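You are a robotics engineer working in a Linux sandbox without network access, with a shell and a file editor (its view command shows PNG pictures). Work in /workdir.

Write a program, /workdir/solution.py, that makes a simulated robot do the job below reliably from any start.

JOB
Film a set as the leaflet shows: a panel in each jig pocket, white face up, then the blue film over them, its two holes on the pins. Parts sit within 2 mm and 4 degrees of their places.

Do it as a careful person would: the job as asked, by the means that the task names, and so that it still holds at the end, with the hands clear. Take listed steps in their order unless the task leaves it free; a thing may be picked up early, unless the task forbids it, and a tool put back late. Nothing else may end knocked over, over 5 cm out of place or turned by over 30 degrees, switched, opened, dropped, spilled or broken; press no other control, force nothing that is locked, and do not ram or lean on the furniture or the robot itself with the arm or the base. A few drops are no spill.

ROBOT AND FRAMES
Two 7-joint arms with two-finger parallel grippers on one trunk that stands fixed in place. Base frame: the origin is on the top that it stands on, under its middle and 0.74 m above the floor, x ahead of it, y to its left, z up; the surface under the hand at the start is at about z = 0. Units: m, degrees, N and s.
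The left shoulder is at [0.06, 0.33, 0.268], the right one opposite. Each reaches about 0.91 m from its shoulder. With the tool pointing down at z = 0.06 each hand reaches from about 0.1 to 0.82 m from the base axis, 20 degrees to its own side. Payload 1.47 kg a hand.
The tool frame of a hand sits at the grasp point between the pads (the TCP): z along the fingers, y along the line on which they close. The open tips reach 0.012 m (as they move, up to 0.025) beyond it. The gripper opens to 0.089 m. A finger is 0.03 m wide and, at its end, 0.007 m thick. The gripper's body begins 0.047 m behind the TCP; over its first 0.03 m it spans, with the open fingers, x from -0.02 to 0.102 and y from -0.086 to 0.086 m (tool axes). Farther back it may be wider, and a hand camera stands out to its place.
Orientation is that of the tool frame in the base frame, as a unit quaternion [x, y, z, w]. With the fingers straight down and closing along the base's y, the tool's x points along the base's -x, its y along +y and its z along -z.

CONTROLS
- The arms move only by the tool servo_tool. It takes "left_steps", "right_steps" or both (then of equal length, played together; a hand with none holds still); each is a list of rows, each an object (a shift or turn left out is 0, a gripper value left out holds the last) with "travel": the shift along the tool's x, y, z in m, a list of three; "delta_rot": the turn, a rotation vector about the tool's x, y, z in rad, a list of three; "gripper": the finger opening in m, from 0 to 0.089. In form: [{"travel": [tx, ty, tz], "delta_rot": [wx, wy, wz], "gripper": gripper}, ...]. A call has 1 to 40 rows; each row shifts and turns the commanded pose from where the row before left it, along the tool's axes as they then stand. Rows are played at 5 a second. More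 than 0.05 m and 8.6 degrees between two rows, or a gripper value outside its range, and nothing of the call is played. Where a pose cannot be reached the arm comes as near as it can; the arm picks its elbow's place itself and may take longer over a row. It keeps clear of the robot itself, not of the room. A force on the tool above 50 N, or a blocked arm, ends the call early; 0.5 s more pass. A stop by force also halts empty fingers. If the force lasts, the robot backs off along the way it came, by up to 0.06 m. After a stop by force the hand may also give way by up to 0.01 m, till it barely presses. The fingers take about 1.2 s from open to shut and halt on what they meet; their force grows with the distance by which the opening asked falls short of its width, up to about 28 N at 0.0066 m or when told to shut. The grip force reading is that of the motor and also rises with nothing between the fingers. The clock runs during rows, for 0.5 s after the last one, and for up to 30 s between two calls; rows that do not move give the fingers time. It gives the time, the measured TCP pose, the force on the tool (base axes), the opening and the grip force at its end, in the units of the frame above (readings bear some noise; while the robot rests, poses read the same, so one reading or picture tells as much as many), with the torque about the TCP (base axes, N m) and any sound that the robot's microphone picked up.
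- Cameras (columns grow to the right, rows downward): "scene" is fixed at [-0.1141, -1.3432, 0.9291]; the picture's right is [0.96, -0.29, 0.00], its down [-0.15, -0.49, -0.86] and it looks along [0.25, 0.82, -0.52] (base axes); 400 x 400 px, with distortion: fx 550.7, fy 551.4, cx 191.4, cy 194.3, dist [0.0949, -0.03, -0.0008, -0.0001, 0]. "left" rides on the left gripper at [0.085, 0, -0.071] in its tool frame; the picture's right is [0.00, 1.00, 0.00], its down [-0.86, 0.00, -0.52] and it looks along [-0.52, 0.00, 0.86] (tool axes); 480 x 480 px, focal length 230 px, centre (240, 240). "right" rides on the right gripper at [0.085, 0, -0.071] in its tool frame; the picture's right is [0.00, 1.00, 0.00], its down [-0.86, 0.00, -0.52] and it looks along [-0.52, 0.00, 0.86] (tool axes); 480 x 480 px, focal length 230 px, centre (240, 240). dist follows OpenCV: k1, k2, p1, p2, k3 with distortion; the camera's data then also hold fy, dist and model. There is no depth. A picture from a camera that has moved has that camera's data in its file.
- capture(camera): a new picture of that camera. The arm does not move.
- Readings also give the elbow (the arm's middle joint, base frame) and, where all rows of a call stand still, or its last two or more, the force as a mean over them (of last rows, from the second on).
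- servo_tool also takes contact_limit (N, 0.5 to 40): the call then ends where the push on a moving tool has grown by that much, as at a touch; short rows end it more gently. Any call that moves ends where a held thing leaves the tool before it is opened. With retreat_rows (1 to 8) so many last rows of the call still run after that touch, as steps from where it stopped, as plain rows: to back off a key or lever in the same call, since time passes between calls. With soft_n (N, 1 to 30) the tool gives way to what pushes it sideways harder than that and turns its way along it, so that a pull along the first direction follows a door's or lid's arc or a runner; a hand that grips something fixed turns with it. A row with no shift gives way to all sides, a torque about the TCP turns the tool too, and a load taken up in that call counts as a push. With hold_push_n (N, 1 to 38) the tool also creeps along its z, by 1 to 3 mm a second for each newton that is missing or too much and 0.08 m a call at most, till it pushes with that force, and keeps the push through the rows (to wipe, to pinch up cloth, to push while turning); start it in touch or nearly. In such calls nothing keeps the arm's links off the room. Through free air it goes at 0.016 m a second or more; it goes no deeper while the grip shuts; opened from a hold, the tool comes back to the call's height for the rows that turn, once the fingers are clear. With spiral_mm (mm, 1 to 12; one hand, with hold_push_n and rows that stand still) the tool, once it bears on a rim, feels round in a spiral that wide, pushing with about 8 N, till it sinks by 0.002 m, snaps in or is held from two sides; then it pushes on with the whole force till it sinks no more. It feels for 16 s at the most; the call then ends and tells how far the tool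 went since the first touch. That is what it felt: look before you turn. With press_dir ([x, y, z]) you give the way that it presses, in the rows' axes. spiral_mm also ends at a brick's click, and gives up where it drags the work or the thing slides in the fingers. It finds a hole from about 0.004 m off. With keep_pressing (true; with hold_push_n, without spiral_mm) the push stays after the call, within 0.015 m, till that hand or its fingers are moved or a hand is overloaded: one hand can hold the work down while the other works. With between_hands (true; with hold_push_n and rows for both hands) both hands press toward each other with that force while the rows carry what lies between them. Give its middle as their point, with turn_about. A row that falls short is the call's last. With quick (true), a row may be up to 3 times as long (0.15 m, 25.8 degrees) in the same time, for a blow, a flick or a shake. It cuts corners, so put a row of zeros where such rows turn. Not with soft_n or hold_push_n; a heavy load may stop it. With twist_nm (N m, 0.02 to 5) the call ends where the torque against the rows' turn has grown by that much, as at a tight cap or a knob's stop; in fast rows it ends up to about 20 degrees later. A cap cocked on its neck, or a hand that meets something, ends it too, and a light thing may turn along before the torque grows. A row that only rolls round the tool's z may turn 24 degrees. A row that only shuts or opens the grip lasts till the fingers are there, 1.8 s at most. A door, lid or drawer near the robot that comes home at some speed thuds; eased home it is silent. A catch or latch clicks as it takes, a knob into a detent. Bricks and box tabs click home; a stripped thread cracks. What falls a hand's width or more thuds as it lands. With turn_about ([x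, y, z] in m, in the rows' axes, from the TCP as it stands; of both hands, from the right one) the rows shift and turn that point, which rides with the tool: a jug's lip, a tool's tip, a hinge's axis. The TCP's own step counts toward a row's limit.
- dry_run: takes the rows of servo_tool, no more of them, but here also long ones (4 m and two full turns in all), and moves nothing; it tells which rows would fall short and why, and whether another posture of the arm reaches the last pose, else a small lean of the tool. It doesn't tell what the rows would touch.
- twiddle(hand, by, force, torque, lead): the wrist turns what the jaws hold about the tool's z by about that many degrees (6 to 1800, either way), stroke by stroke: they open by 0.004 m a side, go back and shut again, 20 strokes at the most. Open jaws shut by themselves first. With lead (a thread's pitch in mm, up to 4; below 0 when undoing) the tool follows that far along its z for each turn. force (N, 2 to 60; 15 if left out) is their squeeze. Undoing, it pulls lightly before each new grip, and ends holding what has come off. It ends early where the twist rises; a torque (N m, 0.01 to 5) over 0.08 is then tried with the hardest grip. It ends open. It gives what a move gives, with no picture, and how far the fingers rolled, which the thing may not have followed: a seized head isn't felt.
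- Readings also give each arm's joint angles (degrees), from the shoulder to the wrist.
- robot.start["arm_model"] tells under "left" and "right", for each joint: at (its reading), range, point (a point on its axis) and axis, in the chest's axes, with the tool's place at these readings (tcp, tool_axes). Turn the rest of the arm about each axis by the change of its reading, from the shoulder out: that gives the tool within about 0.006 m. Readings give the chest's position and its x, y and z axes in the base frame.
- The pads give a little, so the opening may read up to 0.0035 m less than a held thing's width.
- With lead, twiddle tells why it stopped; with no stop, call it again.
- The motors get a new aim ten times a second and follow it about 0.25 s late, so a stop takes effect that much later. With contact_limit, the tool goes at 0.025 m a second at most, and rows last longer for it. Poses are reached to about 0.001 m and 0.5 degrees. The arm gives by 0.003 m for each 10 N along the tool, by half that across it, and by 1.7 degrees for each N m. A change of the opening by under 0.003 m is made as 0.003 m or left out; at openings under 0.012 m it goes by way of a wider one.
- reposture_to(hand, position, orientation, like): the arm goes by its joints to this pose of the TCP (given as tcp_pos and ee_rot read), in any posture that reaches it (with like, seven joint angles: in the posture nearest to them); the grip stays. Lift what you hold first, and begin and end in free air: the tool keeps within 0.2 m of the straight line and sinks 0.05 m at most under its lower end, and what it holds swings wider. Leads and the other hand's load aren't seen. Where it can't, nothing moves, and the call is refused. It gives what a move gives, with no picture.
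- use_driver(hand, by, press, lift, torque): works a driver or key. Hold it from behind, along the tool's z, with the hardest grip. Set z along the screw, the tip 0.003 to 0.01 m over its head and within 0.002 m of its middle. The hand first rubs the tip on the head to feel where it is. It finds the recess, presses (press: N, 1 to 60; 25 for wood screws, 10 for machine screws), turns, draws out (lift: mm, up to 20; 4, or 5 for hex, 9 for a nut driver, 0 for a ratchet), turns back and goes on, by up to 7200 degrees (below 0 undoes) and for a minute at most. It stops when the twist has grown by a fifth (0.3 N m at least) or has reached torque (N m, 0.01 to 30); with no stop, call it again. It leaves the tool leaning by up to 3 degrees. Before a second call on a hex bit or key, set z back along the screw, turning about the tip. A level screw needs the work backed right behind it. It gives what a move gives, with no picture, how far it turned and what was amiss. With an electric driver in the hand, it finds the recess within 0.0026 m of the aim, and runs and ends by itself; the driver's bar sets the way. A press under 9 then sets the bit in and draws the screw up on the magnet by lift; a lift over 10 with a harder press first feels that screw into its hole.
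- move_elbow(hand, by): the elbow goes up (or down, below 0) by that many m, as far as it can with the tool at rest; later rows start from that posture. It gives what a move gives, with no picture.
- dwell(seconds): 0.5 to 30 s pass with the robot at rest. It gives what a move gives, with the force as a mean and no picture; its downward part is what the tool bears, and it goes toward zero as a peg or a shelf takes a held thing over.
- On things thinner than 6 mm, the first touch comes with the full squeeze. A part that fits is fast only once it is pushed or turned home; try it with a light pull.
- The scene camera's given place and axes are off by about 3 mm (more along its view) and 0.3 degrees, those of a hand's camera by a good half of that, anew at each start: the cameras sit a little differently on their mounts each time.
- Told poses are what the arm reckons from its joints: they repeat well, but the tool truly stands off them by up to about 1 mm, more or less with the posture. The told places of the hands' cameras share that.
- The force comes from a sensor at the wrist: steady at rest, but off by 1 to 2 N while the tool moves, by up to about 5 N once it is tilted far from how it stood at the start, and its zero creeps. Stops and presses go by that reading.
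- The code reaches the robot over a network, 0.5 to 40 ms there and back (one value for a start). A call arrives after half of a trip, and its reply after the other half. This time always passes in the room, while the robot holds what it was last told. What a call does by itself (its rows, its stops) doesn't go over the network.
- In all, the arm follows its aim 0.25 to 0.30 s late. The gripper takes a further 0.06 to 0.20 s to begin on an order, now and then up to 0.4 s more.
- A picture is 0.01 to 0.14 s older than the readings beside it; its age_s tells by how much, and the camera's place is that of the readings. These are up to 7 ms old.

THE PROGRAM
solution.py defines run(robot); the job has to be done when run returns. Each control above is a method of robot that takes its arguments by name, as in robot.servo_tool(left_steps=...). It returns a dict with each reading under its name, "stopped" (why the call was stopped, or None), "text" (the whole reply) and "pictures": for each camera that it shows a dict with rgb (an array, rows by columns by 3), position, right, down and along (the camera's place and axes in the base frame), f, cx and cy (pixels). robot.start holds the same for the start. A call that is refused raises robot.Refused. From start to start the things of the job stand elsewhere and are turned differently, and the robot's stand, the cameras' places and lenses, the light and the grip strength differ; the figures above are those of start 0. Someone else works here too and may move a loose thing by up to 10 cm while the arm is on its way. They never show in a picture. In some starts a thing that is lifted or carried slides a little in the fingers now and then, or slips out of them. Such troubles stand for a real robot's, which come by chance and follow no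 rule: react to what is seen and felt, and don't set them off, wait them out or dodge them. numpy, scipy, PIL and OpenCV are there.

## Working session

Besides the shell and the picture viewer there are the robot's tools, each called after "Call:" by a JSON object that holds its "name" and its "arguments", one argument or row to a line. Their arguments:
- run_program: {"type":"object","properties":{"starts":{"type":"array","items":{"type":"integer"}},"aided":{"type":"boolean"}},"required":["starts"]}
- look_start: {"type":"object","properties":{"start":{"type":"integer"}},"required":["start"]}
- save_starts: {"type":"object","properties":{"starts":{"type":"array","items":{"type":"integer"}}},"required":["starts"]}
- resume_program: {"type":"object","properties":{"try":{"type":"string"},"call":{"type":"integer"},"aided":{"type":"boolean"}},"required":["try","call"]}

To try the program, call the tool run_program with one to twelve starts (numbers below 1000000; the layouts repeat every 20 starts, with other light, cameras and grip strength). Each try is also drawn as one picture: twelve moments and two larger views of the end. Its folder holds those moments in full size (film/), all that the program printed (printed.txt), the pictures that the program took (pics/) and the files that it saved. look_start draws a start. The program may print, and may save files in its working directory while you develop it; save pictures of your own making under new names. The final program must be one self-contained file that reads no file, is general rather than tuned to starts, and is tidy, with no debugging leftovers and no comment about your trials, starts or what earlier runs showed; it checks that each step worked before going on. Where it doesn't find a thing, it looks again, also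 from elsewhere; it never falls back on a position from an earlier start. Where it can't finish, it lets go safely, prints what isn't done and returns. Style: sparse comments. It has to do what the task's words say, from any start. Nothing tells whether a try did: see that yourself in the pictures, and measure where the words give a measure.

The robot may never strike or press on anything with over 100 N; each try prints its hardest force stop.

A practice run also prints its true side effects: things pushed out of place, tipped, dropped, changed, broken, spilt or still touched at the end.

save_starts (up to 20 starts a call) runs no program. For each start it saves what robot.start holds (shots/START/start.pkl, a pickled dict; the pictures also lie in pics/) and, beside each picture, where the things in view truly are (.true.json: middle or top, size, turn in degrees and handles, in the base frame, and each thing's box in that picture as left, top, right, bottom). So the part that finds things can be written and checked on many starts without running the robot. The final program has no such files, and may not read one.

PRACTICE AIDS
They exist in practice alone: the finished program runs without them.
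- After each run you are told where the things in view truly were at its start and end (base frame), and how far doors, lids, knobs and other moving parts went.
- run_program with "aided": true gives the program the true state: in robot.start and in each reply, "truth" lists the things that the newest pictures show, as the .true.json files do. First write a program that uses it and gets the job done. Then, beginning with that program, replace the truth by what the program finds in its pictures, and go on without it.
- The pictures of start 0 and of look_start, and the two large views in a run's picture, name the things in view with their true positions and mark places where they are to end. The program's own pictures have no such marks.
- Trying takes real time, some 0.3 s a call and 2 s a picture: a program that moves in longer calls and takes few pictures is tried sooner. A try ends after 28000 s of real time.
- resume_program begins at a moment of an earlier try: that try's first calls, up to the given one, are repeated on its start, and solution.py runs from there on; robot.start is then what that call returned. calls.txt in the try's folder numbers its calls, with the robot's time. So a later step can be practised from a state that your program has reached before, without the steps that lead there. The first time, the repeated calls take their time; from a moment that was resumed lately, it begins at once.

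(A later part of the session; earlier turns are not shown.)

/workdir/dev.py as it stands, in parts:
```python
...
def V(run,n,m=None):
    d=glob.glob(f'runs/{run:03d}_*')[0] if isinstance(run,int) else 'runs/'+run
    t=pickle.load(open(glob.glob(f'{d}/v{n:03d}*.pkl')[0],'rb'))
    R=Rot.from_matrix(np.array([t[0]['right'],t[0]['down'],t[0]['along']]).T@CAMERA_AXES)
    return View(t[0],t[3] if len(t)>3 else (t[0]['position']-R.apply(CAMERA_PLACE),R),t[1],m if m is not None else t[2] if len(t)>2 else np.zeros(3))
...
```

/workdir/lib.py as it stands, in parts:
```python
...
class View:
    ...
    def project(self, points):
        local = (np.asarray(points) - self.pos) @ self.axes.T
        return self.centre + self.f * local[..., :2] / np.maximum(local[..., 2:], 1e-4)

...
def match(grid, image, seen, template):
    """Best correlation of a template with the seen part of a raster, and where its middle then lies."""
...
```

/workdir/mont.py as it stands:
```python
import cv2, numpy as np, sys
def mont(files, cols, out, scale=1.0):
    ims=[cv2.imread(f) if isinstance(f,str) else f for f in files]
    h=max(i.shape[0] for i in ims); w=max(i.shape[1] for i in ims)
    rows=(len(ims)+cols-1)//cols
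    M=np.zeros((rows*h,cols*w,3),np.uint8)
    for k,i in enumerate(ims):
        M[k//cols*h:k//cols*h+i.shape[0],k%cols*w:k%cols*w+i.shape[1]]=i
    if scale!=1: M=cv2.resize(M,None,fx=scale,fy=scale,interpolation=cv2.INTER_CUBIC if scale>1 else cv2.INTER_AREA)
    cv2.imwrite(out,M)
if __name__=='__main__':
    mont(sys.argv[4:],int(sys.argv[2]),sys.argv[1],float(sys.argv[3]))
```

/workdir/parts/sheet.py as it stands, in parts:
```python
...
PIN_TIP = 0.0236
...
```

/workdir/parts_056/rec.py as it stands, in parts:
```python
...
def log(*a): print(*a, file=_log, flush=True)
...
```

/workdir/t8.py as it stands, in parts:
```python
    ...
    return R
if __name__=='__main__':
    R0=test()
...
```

View /workdir/runs/057_start49/film.png

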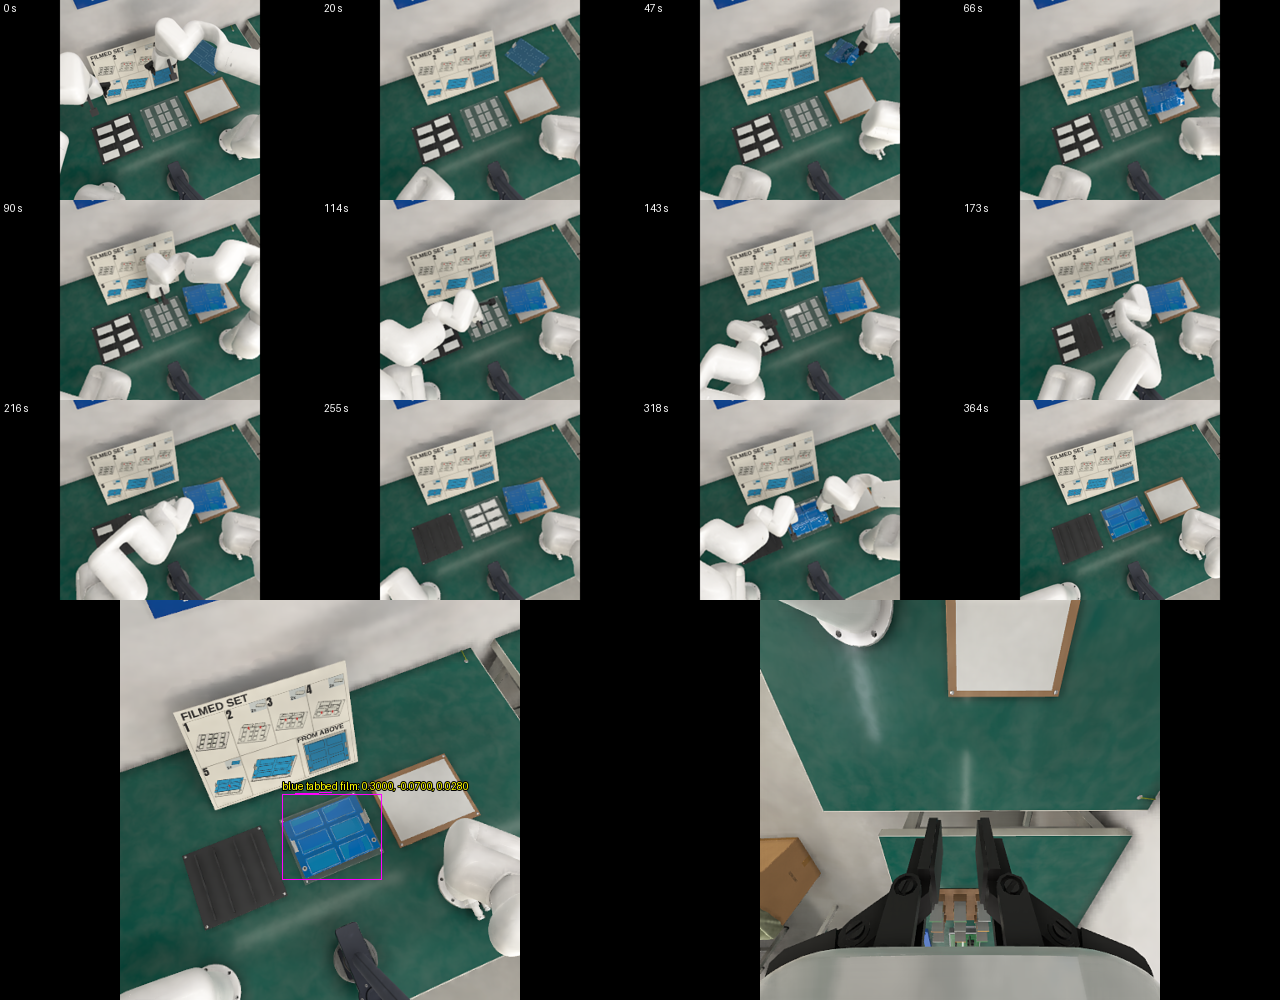

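```bash
cd /workdir && cat > t13.py <<'EOF'
import re, glob, numpy as np
rows = []
for f in sorted(glob.glob('runs/05[3-9]_*/log.txt') + glob.glob('runs/06*/log.txt')):
    for l in open(f):
        m = re.match(r'  lay (\d+) (\w+) ([\d.]+) \(array\(\[(.*?)\]\), (.*?)\)', l)
        if m:
            rows.append((f.split('/')[1], int(m[1]), m[2], float(m[3]), *map(float, m[4].split(',')), float(m[5])))
a = np.array([r[3:] for r in rows]); steps = np.array([r[1] for r in rows])
print(len(a), 'squash pct', np.percentile(a[:, 4], [0, 1, 5, 50, 95, 99, 100]))
print('droop pct', np.percentile(a[:, 0] - a[:, 3], [0, 1, 5, 50, 95, 99, 100]))
for r in rows:
    if abs(r[7]) > 0.07 or r[3] - r[6] < -3 or (r[1] > 0 and np.hypot(r[4], r[5]) > 2.5): print(r)
print('step0', np.percentile(a[steps == 0][:, 1], [0, 50, 100]), np.percentile(a[steps == 0][:, 2], [0, 50, 100]))
EOF
python t13.py; cat runs/05[3-9]_*/log.txt | grep "  lay " | grep -c None
```

```text
654 squash pct [-0.21   -0.0641 -0.04   -0.01    0.02    0.09    0.54  ]
droop pct [-30.3    -5.4    -4.135   4.5    17.835  22.994  25.1  ]
('053_start10', 4, 'left', 34.6, -2.8, -0.2, 30.3, -0.13)
('053_start10', 13, 'left', 14.7, -0.4, 0.2, 20.1, 0.02)
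('053_start15', 15, 'right', 14.2, -0.8, -0.4, 18.5, -0.0)
('053_start15', 16, 'right', 14.2, -0.9, -0.4, 18.6, -0.0)
('053_start2', 8, 'left', 25.0, 0.6, 0.5, 28.6, 0.06)
('053_start2', 9, 'left', 22.0, 0.1, -0.5, 26.3, 0.09)
('053_start2', 10, 'left', 21.3, -0.6, -0.3, 26.0, 0.08)
('053_start2', 11, 'left', 21.3, -0.3, -0.1, 26.4, 0.08)
('053_start2', 12, 'left', 21.3, -0.3, -0.1, 26.4, 0.08)
('053_start2', 13, 'left', 21.3, -0.7, -0.3, 26.4, 0.08)
('053_start2', 14, 'left', 21.3, -0.5, -0.2, 26.6, 0.09)
('053_start2', 15, 'left', 21.3, -0.6, -0.3, 26.5, 0.08)
('053_start2', 16, 'left', 21.3, -0.5, -0.2, 26.1, 0.08)
('053_start2', 17, 'left', 21.3, -0.4, -0.2, 26.3, 0.09)
('053_start2', 18, 'left', 21.3, -0.4, -0.2, 26.6, 0.09)
('053_start2', 19, 'left', 21.3, -0.6, -0.2, 26.9, 0.09)
('053_start2', 20, 'left', 21.3, -0.5, -0.2, 26.6, 0.09)
('053_start2', 21, 'left', 21.3, -0.5, -0.2, 26.7, 0.09)
('053_start2', 22, 'left', 21.3, -0.4, -0.2, 26.6, 0.08)
('053_start2', 23, 'left', 21.3, -0.1, -0.3, 26.3, 0.08)
('053_start2', 24, 'left', 21.3, -0.4, -0.2, 26.7, 0.09)
('053_start2', 25, 'left', 21.3, -0.2, -0.2, 26.6, 0.09)
('053_start2', 8, 'right', 32.0, -1.4, -2.1, 24.4, -0.04)
('053_start2', 16, 'right', 19.9, -0.2, -1.9, 24.2, 0.03)
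('053_start2', 17, 'right', 19.2, 0.4, -2.0, 24.2, 0.05)
('053_start2', 18, 'left', 24.0, -0.2, -1.1, 27.5, -0.02)
('053_start2', 18, 'right', 18.5, -0.4, -1.6, 23.5, 0.05)
('053_start2', 19, 'left', 24.0, -0.6, -1.1, 27.2, -0.02)
('053_start2', 19, 'right', 17.8, 0.0, -1.4, 23.5, 0.05)
('053_start2', 20, 'left', 21.0, -0.5, -0.2, 25.2, -0.01)
('056_start16', 11, 'right', 20.3, -1.4, -0.4, 24.4, -0.05)
('056_start16', 14, 'right', 13.6, -0.3, -0.4, 18.8, 0.0)
('056_start16', 15, 'right', 13.6, -0.4, -0.2, 18.3, -0.01)
('056_start16', 16, 'right', 13.6, -0.6, -0.5, 18.6, -0.0)
('056_start17', 12, 'left', 17.5, -0.5, -0.0, 21.5, 0.03)
('056_start19', 11, 'left', 15.9, -0.2, -0.6, 19.4, -0.0)
('056_start19', 12, 'left', 15.9, 0.2, -0.6, 19.2, -0.01)
('056_start2', 11, 'left', 15.8, -0.5, 0.2, 19.2, -0.0)
('056_start2', 12, 'left', 15.8, -0.5, 0.2, 19.1, -0.0)
('057_start41', 10, 'left', 20.9, -0.9, 0.1, 24.1, 0.0)
('057_start41', 12, 'left', 19.5, -0.6, 0.4, 22.6, -0.01)
('057_start41', 14, 'left', 15.8, -0.6, 0.2, 19.6, -0.02)
('057_start41', 15, 'left', 15.8, -0.7, 0.5, 19.7, -0.02)
('057_start42', 5, 'left', 32.0, -1.5, 0.1, 28.0, -0.08)
('057_start42', 6, 'right', 32.0, -5.7, 10.2, 14.4, -0.09)
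('057_start42', 11, 'left', 21.3, -1.9, -0.2, 24.6, -0.1)
('057_start42', 15, 'left', 16.2, -0.4, 0.4, 19.7, -0.01)
('057_start42', 15, 'right', 16.9, -0.5, 0.2, 20.4, 0.0)
('057_start42', 16, 'right', 13.9, -0.3, 0.1, 18.1, 0.0)
('057_start43', 5, 'left', 34.7, -6.7, -14.6, 60.1, 0.46)
('057_start43', 6, 'left', 22.1, 2.9, 6.0, 25.5, 0.0)
('057_start43', 6, 'right', 34.1, 1.6, 6.3, 29.8, -0.04)
('057_start45', 14, 'left', 14.1, 0.0, 0.2, 19.0, -0.0)
('057_start46', 25, 'left', 20.7, -0.6, 0.0, 23.9, -0.11)
('057_start47', 5, 'left', 41.4, -2.1, -0.1, 42.1, 0.13)
('057_start47', 7, 'right', 37.7, -0.7, 2.6, 24.5, -0.03)
('057_start47', 9, 'right', 35.7, -0.4, 2.8, 25.7, -0.03)
('057_start47', 10, 'right', 34.7, 0.3, 3.1, 25.8, -0.02)
('057_start47', 11, 'right', 33.7, -0.1, 3.0, 25.5, -0.02)
('057_start47', 12, 'right', 32.7, -0.1, 3.3, 29.4, 0.01)
('057_start47', 13, 'right', 31.7, -0.3, 3.1, 25.2, -0.02)
('057_start48', 5, 'left', 33.6, 8.3, -4.1, 19.3, 0.12)
('057_start48', 6, 'left', 32.6, -5.9, 0.3, 24.3, -0.03)
('057_start48', 7, 'right', 36.5, -2.4, 2.3, 26.9, -0.03)
('057_start49', 6, 'left', 32.7, -3.1, 0.2, 28.8, -0.18)
('057_start49', 11, 'left', 19.7, -9.2, -11.4, 50.0, 0.54)
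('057_start50', 5, 'left', 33.7, -1.9, 0.4, 33.7, -0.21)
('057_start50', 16, 'right', 18.6, -0.4, -0.6, 22.1, -0.0)
('057_start50', 18, 'right', 14.9, -0.5, -0.4, 18.4, -0.01)
('057_start50', 19, 'left', 17.0, -0.3, 0.1, 21.1, 0.01)
('057_start50', 19, 'right', 14.9, -0.1, -0.6, 18.3, -0.02)
('057_start50', 20, 'left', 14.0, -0.1, 0.1, 20.9, 0.03)
('057_start50', 20, 'right', 14.9, -0.2, -0.7, 18.3, -0.01)
step0 [2.3 5.4 9.6] [-0.9  0.1  1.2]
54
```

```bash
cd /workdir && for s in 42 46 47 48 50; do echo "=== $s"; grep "  lay \|check\|view.*see_ring" runs/057_start$s/log.txt | sed 's/array//; s/  */ /g' | grep -v view | cut -c1-90 | paste - - | head -30; done
```

```text
=== 42
 lay 0 left 60.0 (([ 2.9, 0.3, 49. ]), 0.01) [-0.1 -3. 0.3] 	 lay 0 right 60.0 (([ 3.4, -0.4, 47.8]), -0.0) [-0.1 2.6 0.5] 
 lay 1 left 46.0 (([ 0.2, -0.1, 34.6]), 0.01) [-1. 0.7 0.5] 	 lay 1 right 46.0 (([ 0.3, 0.1, 32.6]), -0.02) [ 1.1 -1.1 0.6] 
 lay 2 left 41.0 (([-0.4, -0.1, 31.7]), -0.01) [-2.3 -0.4 0.1] 	 lay 2 right 43.0 (([-0.8, -0.2, 31.3]), -0.01) [2.3 0.2 0.4] 
 lay 3 left 38.0 (([-1.3, -1.1, 30.2]), -0.02) [-1.9 -0.2 0.2] 	 lay 3 right 40.0 (([-0.5, -0.2, 28.7]), -0.04) [1.6 0.3 0.4] 
 lay 4 left 35.0 (([-0.6, -0.2, 27.3]), -0.04) [-1.7 -1.9 0.1] 	 lay 4 right 37.0 (([-0.4, -0.3, 29. ]), -0.03) [1.6 1.7 0.6] 
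 lay 5 left 32.0 (([-1.5, 0.1, 28. ]), -0.08) [-1.8 -0.8 0.2] 	 lay 5 right 34.0 None [1.7 0.8 0.6] 
 lay 6 left 29.0 (([-0.3, 0.5, 26.3]), -0.04) [-2.7 -0.1 0.1] 	 lay 6 right 32.0 (([-5.7, 10.2, 14.4]), -0.09) [2.5 0.6 0.5] 
 lay 7 left 26.0 (([-0.4, -0.5, 25.3]), -0.04) [-2. 0.1 2.8] L	 lay 7 right 31.0 (([ 1.7, -0.5, 28.2]), -0.04) [-4.6 23.3 -0.8] 
 lay 8 left 26.0 (([-2.2, 0.5, 23.8]), -0.04) [-4.1 -0.2 0.2] 	 lay 8 right 28.0 (([-1.7, 0.3, 24.9]), -0.04) [ 4.2 -9.9 1. ] 
 lay 9 left 25.0 (([-0.9, -0.8, 23.9]), -0.04) [-3. -1.3 -0.1] 	 lay 9 right 25.0 (([-0.6, -1.1, 24.2]), -0.03) [-0.3 2.6 0.2] 
 lay 10 left 22.0 (([-1.2, 0.2, 24.5]), -0.0) [-2.4 -0.1 0.2] 	 lay 10 right 22.0 (([-0.8, -0.1, 23.8]), -0.0) [-0.4 -0.9 0.3] 
 lay 11 left 21.3 (([-1.9, -0.2, 24.6]), -0.1) [-3.4 0.4 0.1] 	 lay 11 right 21.3 (([-0.7, -0.1, 23.5]), -0.01) [-1.8 1. 0.3] 
 lay 12 left 20.6 (([-0.6, 0.2, 22.4]), 0.01) [-5. -1.2 0. ] 	 lay 12 right 20.6 (([-0.2, -0.3, 22.9]), -0.0) [-2.4 0. 0. ] 
 lay 13 left 19.9 (([-1.9, -0.2, 22.4]), -0.01) [-1.1 0.1 0.5] 	 lay 13 right 19.9 (([-0.4, -0.4, 20.8]), -0.02) [0.7 0.3 0.4] T 
 lay 14 left 19.2 (([-0.8, 0.3, 21.5]), 0.01) [-3.3 1.2 0. ] T 	 lay 14 right 19.9 (([-0.4, 0.3, 20.6]), -0.02) [-1.2 -1.6 0.4] T 
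 lay 15 left 16.2 (([-0.4, 0.4, 19.7]), -0.01) [-1.2 1.2 0.2] T L	 lay 15 right 16.9 (([-0.5, 0.2, 20.4]), 0.0) [ 0.5 -0.9 1. ] T 
 lay 16 left 16.2 (([-0.6, 0.3, 19. ]), -0.02) [-0.9 1.1 0.4] T L	 lay 16 right 13.9 (([-0.3, 0.1, 18.1]), 0.0) [-0.7 -1. 3.9] T L
 check {1: ([1.32]), -1: array([1.3])}	
=== 46
 lay 0 left 60.0 (([ 4.7, 0.2, 49.8]), 0.02) [ 0.2 -2.6 0.1] 	 lay 0 right 60.0 (([ 5.7, -0.4, 42.8]), -0.01) [0.4 2.3 0.1] 
 lay 1 left 46.0 (([-0.2, 0.5, 35.8]), 0.02) [-0.3 -0.9 0.1] 	 lay 1 right 46.8 (([-0.5, -0.2, 29. ]), -0.02) [0.6 0.5 0. ] 
 lay 2 left 39.8 (([-0.3, 0.3, 31.5]), -0.01) [0.4 2.2 1. ] 	 lay 2 right 43.8 (([-0.4, -0.7, 28.1]), -0.03) [ 1.5 -2.8 0.3] 
 lay 3 left 36.8 (([ 0.5, 0.2, 30.5]), -0.01) [1.8 3.4 1.8] 	 lay 3 right 40.8 (([-0.3, -0. , 28.5]), -0.03) [ 1.5 -3.2 0.2] 
 lay 4 left 33.8 (([-0.5, -0. , 27.8]), -0.04) [ 0. -2.7 0.2] 	 lay 4 right 37.8 (([-0.6, -0.2, 27.1]), -0.04) [0.4 1.9 0.3] 
 lay 5 left 30.8 None [ 0.2 -0.7 -0.3] 	 lay 5 right 34.8 (([-0.2, 0. , 24.6]), -0.05) [-0.5 0.1 0.1] 
 lay 6 left 28.8 (([-1.6, -0.2, 25.7]), -0.04) [ 0.8 -1.3 0.1] 	 lay 6 right 31.8 (([-0.8, -0.2, 24.4]), -0.04) [-0.5 -0.2 0.5] 
 lay 7 left 25.8 (([-1.1, -0. , 24.5]), -0.03) [ 0. -3.1 0.1] 	 lay 7 right 28.8 (([-0.7, 0. , 22.5]), -0.04) [-0.1 1.1 0.2] 
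 lay 8 left 22.8 (([-1.3, -0.1, 23.3]), -0.03) [-1.4 -2.5 3.8] L	 lay 8 right 25.8 (([-0.5, 0.7, 21.4]), -0.03) [-1.2 1.5 0.9] T 
 lay 9 left 22.8 (([-1. , -0.1, 23.1]), -0.03) [-4. -1.5 3.1] L	 lay 9 right 22.8 (([-0.9, 0.4, 24.3]), 0.01) [-1.5 3. 1.9] 
 lay 10 left 22.8 (([-1.2, -0.2, 23.2]), -0.03) [-0.2 -3.5 1. ] 	 lay 10 right 22.1 (([ 0. , 0.6, 20.9]), -0.01) [-2.6 1.1 2.3] T L
 lay 11 left 22.1 (([-1.2, -0.1, 23.1]), -0.03) [-2.2 0. 4.6] L	 lay 11 right 22.1 (([-0.1, 0.4, 21.2]), -0.01) [-2. 1.2 2. ] T 
 lay 12 left 22.1 (([-1.2, 0. , 22.8]), -0.03) [-4. -3.3 4.9] L	 lay 12 right 22.1 (([-0.2, 0.4, 21.3]), -0.01) [-2.3 1.1 2.9] T L
 lay 13 left 22.1 (([-1.1, -0.2, 23. ]), -0.03) [-0.3 -1. 1.1] 	 lay 13 right 22.1 (([-0.1, 0.4, 21.2]), -0.01) [-2.6 1. 2.5] T L
 lay 14 left 21.4 (([-1.4, -0.2, 23.5]), -0.02) [-5.7 0.2 5.2] L	 lay 14 right 22.1 (([ 0. , 0.6, 20.9]), -0.02) [-2. 1. 2.] T 
 lay 15 left 21.4 (([-1.3, 0. , 23.5]), -0.01) [-2.2 -1.7 3.5] L	 lay 15 right 22.1 (([-0. , 0.6, 21. ]), -0.01) [-2.2 1.1 2.1] T 
 lay 16 left 21.4 (([-1.2, -0.1, 23.4]), -0.02) [-3.1 0.9 4.6] L	 lay 16 right 22.1 (([-0.1, 0.6, 21.1]), -0.01) [-2.1 0.9 1.9] T 
 lay 17 left 21.4 (([-1.2, -0.1, 23.3]), -0.02) [-3. 0.9 4.5] L	 lay 17 right 22.1 (([-0. , 0.6, 21. ]), -0.01) [-2. 1.1 1.8] T 
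 lay 18 left 21.4 (([-1.3, -0.2, 23. ]), -0.02) [-2.1 -1.7 3.5] L	 lay 18 right 22.1 (([ 0. , 0.6, 20.9]), -0.01) [-2.1 1. 2. ] T 
 lay 19 left 21.4 (([-1.3, -0.2, 23.1]), -0.02) [-3.2 0.7 4.8] L	 lay 19 right 22.1 (([ 0. , 0.4, 20.8]), -0.02) [-1.9 2.6 2.4] T L
 lay 20 left 21.4 (([-1.2, -0.1, 23.2]), -0.02) [-3.9 -0.7 4.7] L	 lay 20 right 22.1 (([ 0.1, 0.7, 21.1]), -0.01) [-2.7 1. 2.8] T L
 lay 21 left 21.4 (([-1.2, -0.2, 23. ]), -0.01) [-1.5 0.1 3.8] L	 lay 21 right 22.1 (([-0.2, 0.5, 21. ]), -0.02) [-1.8 3.5 0.6] T 
 lay 22 left 21.4 (([-1.2, -0.1, 23. ]), -0.01) [-4.8 2. 5.6] L	 lay 22 right 22.1 (([-0.1, 0.4, 21. ]), -0.01) [-1.7 3.3 0.7] T 
 lay 23 left 21.4 (([-0.9, -0.2, 23. ]), -0.02) [-1.5 -2.6 0.8] 	 lay 23 right 22.1 (([-0. , 0.6, 21. ]), -0.02) [-2.2 3.2 0.9] T 
 lay 24 left 20.7 (([-0.9, -0. , 22.7]), -0.03) [-3.3 0.5 4.4] L	 lay 24 right 22.1 (([-0. , 0.5, 21. ]), -0.01) [-1.9 3.2 0.8] T 
 lay 25 left 20.7 (([-0.6, 0. , 23.9]), -0.11) [-3.2 0.5 4.3] L	 lay 25 right 22.1 (([-0. , 0.6, 21. ]), -0.01) [-2. 3.3 0.9] T 
 check {1: ([0.38]), -1: array([0.76])}	
=== 47
 lay 0 left 60.0 (([ 5.7, -0.5, 39.8]), 0.01) [-0.1 -1.6 0.1] 	 lay 0 right 60.0 (([ 9.6, -0.3, 34.9]), 0.01) [0.1 2.1 0.4] 
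 lay 1 left 49.8 (([-1.8, 0.5, 31. ]), -0.0) [-1.7 -2. 1. ] 	 lay 1 right 54.7 (([ 0.3, 0.4, 30.9]), 0.01) [ 3.4 2.2 -0.2] 
 lay 2 left 48.4 (([-0.8, 0.5, 29.5]), -0.01) [-3.7 -0.7 0.7] 	 lay 2 right 51.7 (([ 0.4, 0.8, 27.1]), 0.0) [ 4.9 0.8 -0.1] 
 lay 3 left 45.4 (([-2.1, -0.7, 28.2]), -0.02) [-3.6 -2.1 0.3] 	 lay 3 right 48.7 (([ 0.2, -0.5, 25.6]), -0.02) [3.5 2.1 0. ] 
 lay 4 left 44.4 (([-1.7, -0.2, 27.5]), -0.03) [-3.9 -2.6 0.1] 	 lay 4 right 45.7 (([-0.8, 0.1, 26.6]), -0.01) [4. 2.3 0. ] 
 lay 5 left 41.4 (([-2.1, -0.1, 42.1]), 0.13) [-3.7 -1. 0.4] 	 lay 5 right 42.7 (([-0.6, -0.2, 24.9]), -0.03) [ 4.1 0.9 -0.1] 
 lay 6 left 28.9 (([-2.2, -0.1, 24.4]), 0.0) [-4. -1.2 2.1] 	 lay 6 right 39.7 None [ 4.4 3.4 -0.1] 
 lay 7 left 27.9 (([-1.5, -0.2, 22.2]), 0.0) [-6.5 -1.1 2.7] L	 lay 7 right 37.7 (([-0.7, 2.6, 24.5]), -0.03) [4.4 2.5 0.3] 
 lay 8 left 27.9 (([-1.5, -0.2, 21.6]), -0.01) [-3.1 0.5 1.9] T 	 lay 8 right 36.7 (([ 0.2, 2.2, 24.2]), -0.03) [ 3.6 5.5 -0.2] 
 lay 9 left 24.9 (([-1.1, -0.5, 20.6]), -0.02) [-4.2 1.4 6.2] T L	 lay 9 right 35.7 (([-0.4, 2.8, 25.7]), -0.03) [4.2 5.6 0.1] 
 lay 10 left 24.9 (([-1.1, -0.4, 20.5]), -0.02) [-4.2 1.4 5.9] T L	 lay 10 right 34.7 (([ 0.3, 3.1, 25.8]), -0.02) [3.4 5.1 0.1] 
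 lay 11 left 24.9 (([-1.2, -0.5, 20.4]), -0.02) [-4.1 1.5 5.9] T L	 lay 11 right 33.7 (([-0.1, 3. , 25.5]), -0.02) [4. 5.9 0.1] 
 lay 12 left 24.9 (([-1.2, -0.5, 20.3]), -0.02) [-4.5 -1.2 5.6] T L	 lay 12 right 32.7 (([-0.1, 3.3, 29.4]), 0.01) [4.1 4.8 0.6] 
 lay 13 left 24.9 (([-1.3, -0.5, 20.5]), -0.01) [-4.4 -1.1 5.5] T L	 lay 13 right 31.7 (([-0.3, 3.1, 25.2]), -0.02) [4.1 5.5 0.5] 
 lay 14 left 24.9 (([-1.1, 0.5, 18.1]), -0.02) [-2.6 -1.3 0.5] T 	 lay 14 right 30.7 (([ 0.4, 2. , 24.2]), -0.0) [2.9 3.9 0. ] 
 lay 15 left 21.9 (([-0.9, -0.2, 16.9]), -0.0) [-3. -1.3 0.6] T 	 lay 15 right 29.7 (([-0. , 1.8, 23.6]), -0.02) [3.1 4.4 0.1] 
 lay 16 left 21.9 (([-1.2, 0.1, 17.5]), -0.0) [-2.8 -1.3 0.6] T 	 lay 16 right 28.7 (([-0.2, 2.1, 23.9]), 0.0) [ 2.8 5. -0.3] 
 lay 17 left 21.9 (([-0.8, 0.1, 17.5]), -0.0) [-2.6 -0.3 2.5] T L	 lay 17 right 27.7 (([-0. , 2.2, 23.9]), 0.01) [3.2 4.2 0.1] 
 lay 18 left 21.9 (([-0.3, 0.8, 17.6]), 0.0) [-3.6 -1.2 0.6] T 	 lay 18 right 26.7 (([ 0.1, 2.4, 24.2]), 0.02) [3. 4.5 0. ] 
 lay 19 left 21.9 (([-0.3, 0.3, 17.3]), -0.0) [-4. -2.2 0.5] T 	 lay 19 right 25.7 None [ 3.9 2.8 -0.2] 
 lay 20 left 21.9 (([-0.2, 0.5, 17.2]), -0.01) [-4. -1. 0.6] T 	 lay 20 right 23.7 (([ 1. , 0.7, 17.1]), -0.01) [ 2. 1.6 -0.4] T 
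 lay 21 left 21.9 (([-0.1, 0.3, 17. ]), -0.01) [-3.6 -1.6 0.6] T 	 lay 21 right 20.7 (([ 1. , 0.3, 16.4]), 0.0) [1.3 2.5 1.1] T 
 lay 22 left 18.9 (([-0.1, 0.6, 17.5]), 0.01) [-6.2 1.3 8.4] T L	 lay 22 right 17.7 (([ 0.9, 0.4, 16.9]), 0.01) [ 1. -1. 6.5] T L
 check {1: ([0.84]), -1: array([0.63])}	
=== 48
 lay 0 left 60.0 (([ 3.8, 0.9, 46.5]), 0.01) [-0.2 -1.1 0. ] 	 lay 0 right 60.0 (([ 3.6, 0.3, 38.1]), 0.01) [0.7 1.2 0.4] 
 lay 1 left 46.0 (([ 0. , 0.4, 33. ]), 0.01) [-0.7 -0.2 -0.3] 	 lay 1 right 51.5 (([-0.3, 0. , 30. ]), 0.02) [0.9 0.7 0.3] 
 lay 2 left 42.6 (([-0.7, -0.2, 30.4]), -0.0) [0.4 0.1 0.1] 	 lay 2 right 48.5 (([ 0.1, 0.1, 27.3]), -0.01) [-0.5 0.1 0.6] 
 lay 3 left 39.6 (([-0.6, -0.5, 27.8]), -0.02) [ 0. 0.1 -0.2] 	 lay 3 right 45.5 (([-1.9, 0.3, 26.5]), -0.02) [0.1 0.1 0.3] 
 lay 4 left 36.6 (([-0.4, -0.4, 26.5]), -0.03) [ 1.4 -0.2 0.2] 	 lay 4 right 44.5 (([-0.1, -0.7, 27.3]), -0.02) [-1.4 0.6 0.5] 
 lay 5 left 33.6 (([ 8.3, -4.1, 19.3]), 0.12) [ 1.4 -0.1 0.1] 	 lay 5 right 41.5 (([-1.4, 0.5, 25.4]), -0.02) [-1.1 -0.1 0.9] 
 lay 6 left 32.6 (([-5.9, 0.3, 24.3]), -0.03) [ 5. -3.9 -0.5] 	 lay 6 right 38.5 None [-4.6 4. 0.4] 
 lay 7 left 31.6 (([-0.2, 1.9, 24.9]), -0.04) [-1.2 0.4 0. ] 	 lay 7 right 36.5 (([-2.4, 2.3, 26.9]), -0.03) [ 1.5 -0.1 0.4] 
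 lay 8 left 30.6 (([ 0.2, -0.2, 24.6]), -0.04) [ 0.9 0. -0.3] 	 lay 8 right 35.5 (([-0.4, -0.3, 24.9]), -0.03) [-0.9 0.6 0.3] 
 lay 9 left 27.6 (([-0.8, -0.4, 22.6]), -0.05) [ 1.6 1. -0.1] 	 lay 9 right 32.5 (([-0.7, -0.6, 22.8]), -0.03) [-1.5 0.4 0.3] 
 lay 10 left 24.6 (([-1. , 0.1, 21.5]), -0.03) [ 2.1 0. -0.3] T 	 lay 10 right 29.5 (([-0.4, -0.1, 21.8]), -0.02) [-2.4 0.3 0.3] T 
 lay 11 left 21.6 (([-0.5, 0.2, 19.6]), -0.04) [ 1.7 0.2 -0.4] T 	 lay 11 right 26.5 (([-0.4, -0.1, 19.6]), -0.02) [-1.5 -0.1 -0.1] T 
 lay 12 left 18.6 None [2. 1.7 0. ] T 	 lay 12 right 23.5 (([-0. , -0.3, 18.5]), -0.01) [-1.6 -1.4 0.4] T 
 lay 13 left 16.6 (([-0.5, 0.1, 18.2]), -0.02) [2.1 2. 0.2] T 	 lay 13 right 20.5 (([ 0. , -0.2, 17.3]), -0.0) [-4.3 -3.5 5.3] T L
 lay 14 left 13.6 (([-0.1, -0.2, 16.5]), -0.0) [2. 2.3 1.9] T L	 lay 14 right 20.5 (([ 0.1, -0.5, 17. ]), -0.0) [-1.6 -1.6 3.8] T L
 check {1: ([0.74]), -1: array([0.44])}	
=== 50
 lay 0 left 60.0 (([ 4.7, 0.3, 48.3]), 0.01) [ 0. -1.6 -0.4] 	 lay 0 right 60.0 (([ 5.4, -0.7, 48.3]), -0.0) [ 0. 2.1 -0.1] 
 lay 1 left 46.0 (([ 0.3, 0.6, 32.9]), -0.01) [-0.9 -0.3 -0.2] 	 lay 1 right 46.0 (([ 0.2, 0.2, 32.8]), -0.01) [ 1. 0.1 -0.4] 
 lay 2 left 42.7 (([-0.2, -0.3, 31.6]), -0.01) [-0.8 -0.1 -0.5] 	 lay 2 right 42.8 (([-0.6, -0.3, 30.3]), -0.02) [ 0.7 0.3 -0.3] 
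 lay 3 left 39.7 (([-0.2, 0.5, 29.9]), -0.03) [-0.5 -0.1 -0.4] 	 lay 3 right 39.8 (([-0.5, 0.9, 29.3]), -0.04) [0.9 0.3 0. ] 
 lay 4 left 36.7 (([-0.4, -0.3, 29.1]), -0.03) [-0.6 0. -0.5] 	 lay 4 right 36.8 (([-0.7, -0.1, 27.7]), -0.04) [0.1 0.5 0.2] 
 lay 5 left 33.7 (([-1.9, 0.4, 33.7]), -0.21) [-1. 0.1 -0.2] 	 lay 5 right 33.8 None [0.9 0.3 0. ] 
 lay 6 left 29.5 (([-0.3, 0.6, 25.4]), -0.03) [-2.4 0.4 -0.5] 	 lay 6 right 31.8 None [ 2.5 0.1 -0.2] 
 lay 7 left 26.5 (([-0.3, 0.2, 24.6]), -0.04) [-2.9 0.3 -0.6] 	 lay 7 right 29.8 (([-1. , 1.8, 27.6]), -0.04) [ 2.5 0. -0.1] 
 lay 8 left 23.5 (([-0.7, -0.1, 23. ]), -0.03) [-1.2 1.1 -0.5] 	 lay 8 right 28.8 (([ 0.1, -0.9, 26.8]), -0.03) [ 1.7 1. -0.4] 
 lay 9 left 22.8 (([-0.7, 0.2, 22.7]), -0.03) [-3.5 0. -0.5] 	 lay 9 right 25.8 (([-1. , 0. , 25.1]), -0.03) [ 1.7 -0.3 -0.2] 
 lay 10 left 22.1 (([-0.9, 0.1, 23.9]), -0.01) [-2.8 0.2 -0.7] 	 lay 10 right 22.8 (([-0.2, -0.1, 24. ]), -0.02) [-0.3 0.2 -0.4] 
 lay 11 left 21.4 (([-0.5, -0.3, 22.4]), 0.0) [-4.3 0.9 -0.7] 	 lay 11 right 22.1 (([-0.5, -1.1, 23. ]), -0.02) [-0.2 0. -0.3] 
 lay 12 left 20.7 (([-0.6, -0.1, 22.4]), -0.01) [-3.8 0. -0.7] 	 lay 12 right 21.4 (([-0.1, -0.2, 22.9]), -0.02) [-2.3 -0.9 -0.8] 
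 lay 13 left 20.0 (([-0.3, 0.1, 21.3]), -0.02) [-2.4 1.5 0.4] T 	 lay 13 right 20.7 (([-0.2, -0.1, 23. ]), -0.02) [-0.3 -3.2 0.4] 
 lay 14 left 20.0 (([-0.4, -0.2, 21.4]), -0.02) [-3.5 0.3 0.1] T 	 lay 14 right 20.0 (([-0.4, -0.9, 22.6]), -0.01) [-2.4 0.1 -0.5] 
 lay 15 left 20.0 (([-0.6, 0. , 21.9]), -0.01) [-1.7 2.8 0.4] T 	 lay 15 right 19.3 (([-0.1, -0.4, 22.1]), -0.01) [-1.3 -3. -0.1] 
 lay 16 left 20.0 (([-0.4, -0.2, 21.8]), -0.01) [-2.7 0.7 -0.3] T 	 lay 16 right 18.6 (([-0.4, -0.6, 22.1]), -0.0) [-0.1 -1.3 0. ] 
 lay 17 left 20.0 (([-0.2, -0. , 21. ]), -0.02) [-2. 2.4 1. ] T 	 lay 17 right 17.9 (([-0.2, -0.7, 20.5]), -0.01) [-2.4 -1.9 -0.4] T 
 lay 18 left 20.0 (([-0.3, 0.3, 21.2]), -0.01) [-2.6 -0.5 -0.4] T 	 lay 18 right 14.9 (([-0.5, -0.4, 18.4]), -0.01) [-0.8 -0.8 0.1] T L
 lay 19 left 17.0 (([-0.3, 0.1, 21.1]), 0.01) [-2.2 2.3 1.6] T 	 lay 19 right 14.9 (([-0.1, -0.6, 18.3]), -0.02) [-0.8 -4.2 0.8] T L
 lay 20 left 14.0 (([-0.1, 0.1, 20.9]), 0.03) [-2.9 2.9 2.6] T L	 lay 20 right 14.9 (([-0.2, -0.7, 18.3]), -0.01) [-1.2 -1.4 0.2] T L
 check {1: ([0.81]), -1: array([0.82])}	
```

```bash
cd /workdir && cat > t14.py <<'EOF'
import re, sys, pickle
from dev import *
def lay_views(run):
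    out, last = [], None
    for l in open(f'runs/{run}/log.txt'):
        m = re.match(r'  \[view\] v(\d+)_(\w+?)_see_ring', l)
        if m: last = int(m[1])
        m = re.match(r'  lay (\d+) (\w+) ([\d.]+) (.*)', l)
        if m: out.append((int(m[1]), m[2], float(m[3]), last, m[4]))
    return out
if __name__ == '__main__':
    ims = []
    for run, step, hand in [('057_start42', 6, 'right'), ('057_start42', 5, 'right'), ('057_start48', 5, 'left'), ('057_start43', 5, 'left'), ('057_start49', 11, 'left'), ('057_start49', 6, 'left'),
                            ('057_start47', 5, 'left'), ('057_start47', 12, 'right'), ('057_start50', 5, 'left'), ('057_start50', 6, 'right'), ('057_start46', 18, 'left'), ('057_start46', 25, 'left')]:
        n = [v for v in lay_views(run) if v[:2] == (step, hand)][0][3]
        v = V(run, n); _, jig, pins = pickle.load(open(f'runs/{run}/state.pkl', 'rb'))
        c = v.project(pins[hand] * [1, 1, 0] + [0, 0, PIN_TIP if 'PIN_TIP' in globals() else 0.0236]).round().astype(int)
        im = cv2.resize(v.rgb[c[1] - 55:c[1] + 55, c[0] - 55:c[0] + 55, ::-1], (330, 330), interpolation=cv2.INTER_CUBIC)
        cv2.putText(im, f'{run[-2:]} {step} {hand}', (5, 20), 0, .6, (0, 255, 255), 2); ims.append(im)
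    cv2.imwrite('v/a.png', np.vstack([np.hstack(ims[i:i + 4]) for i in range(0, len(ims), 4)]))
EOF
python t14.py
```

```text
(no output)
```

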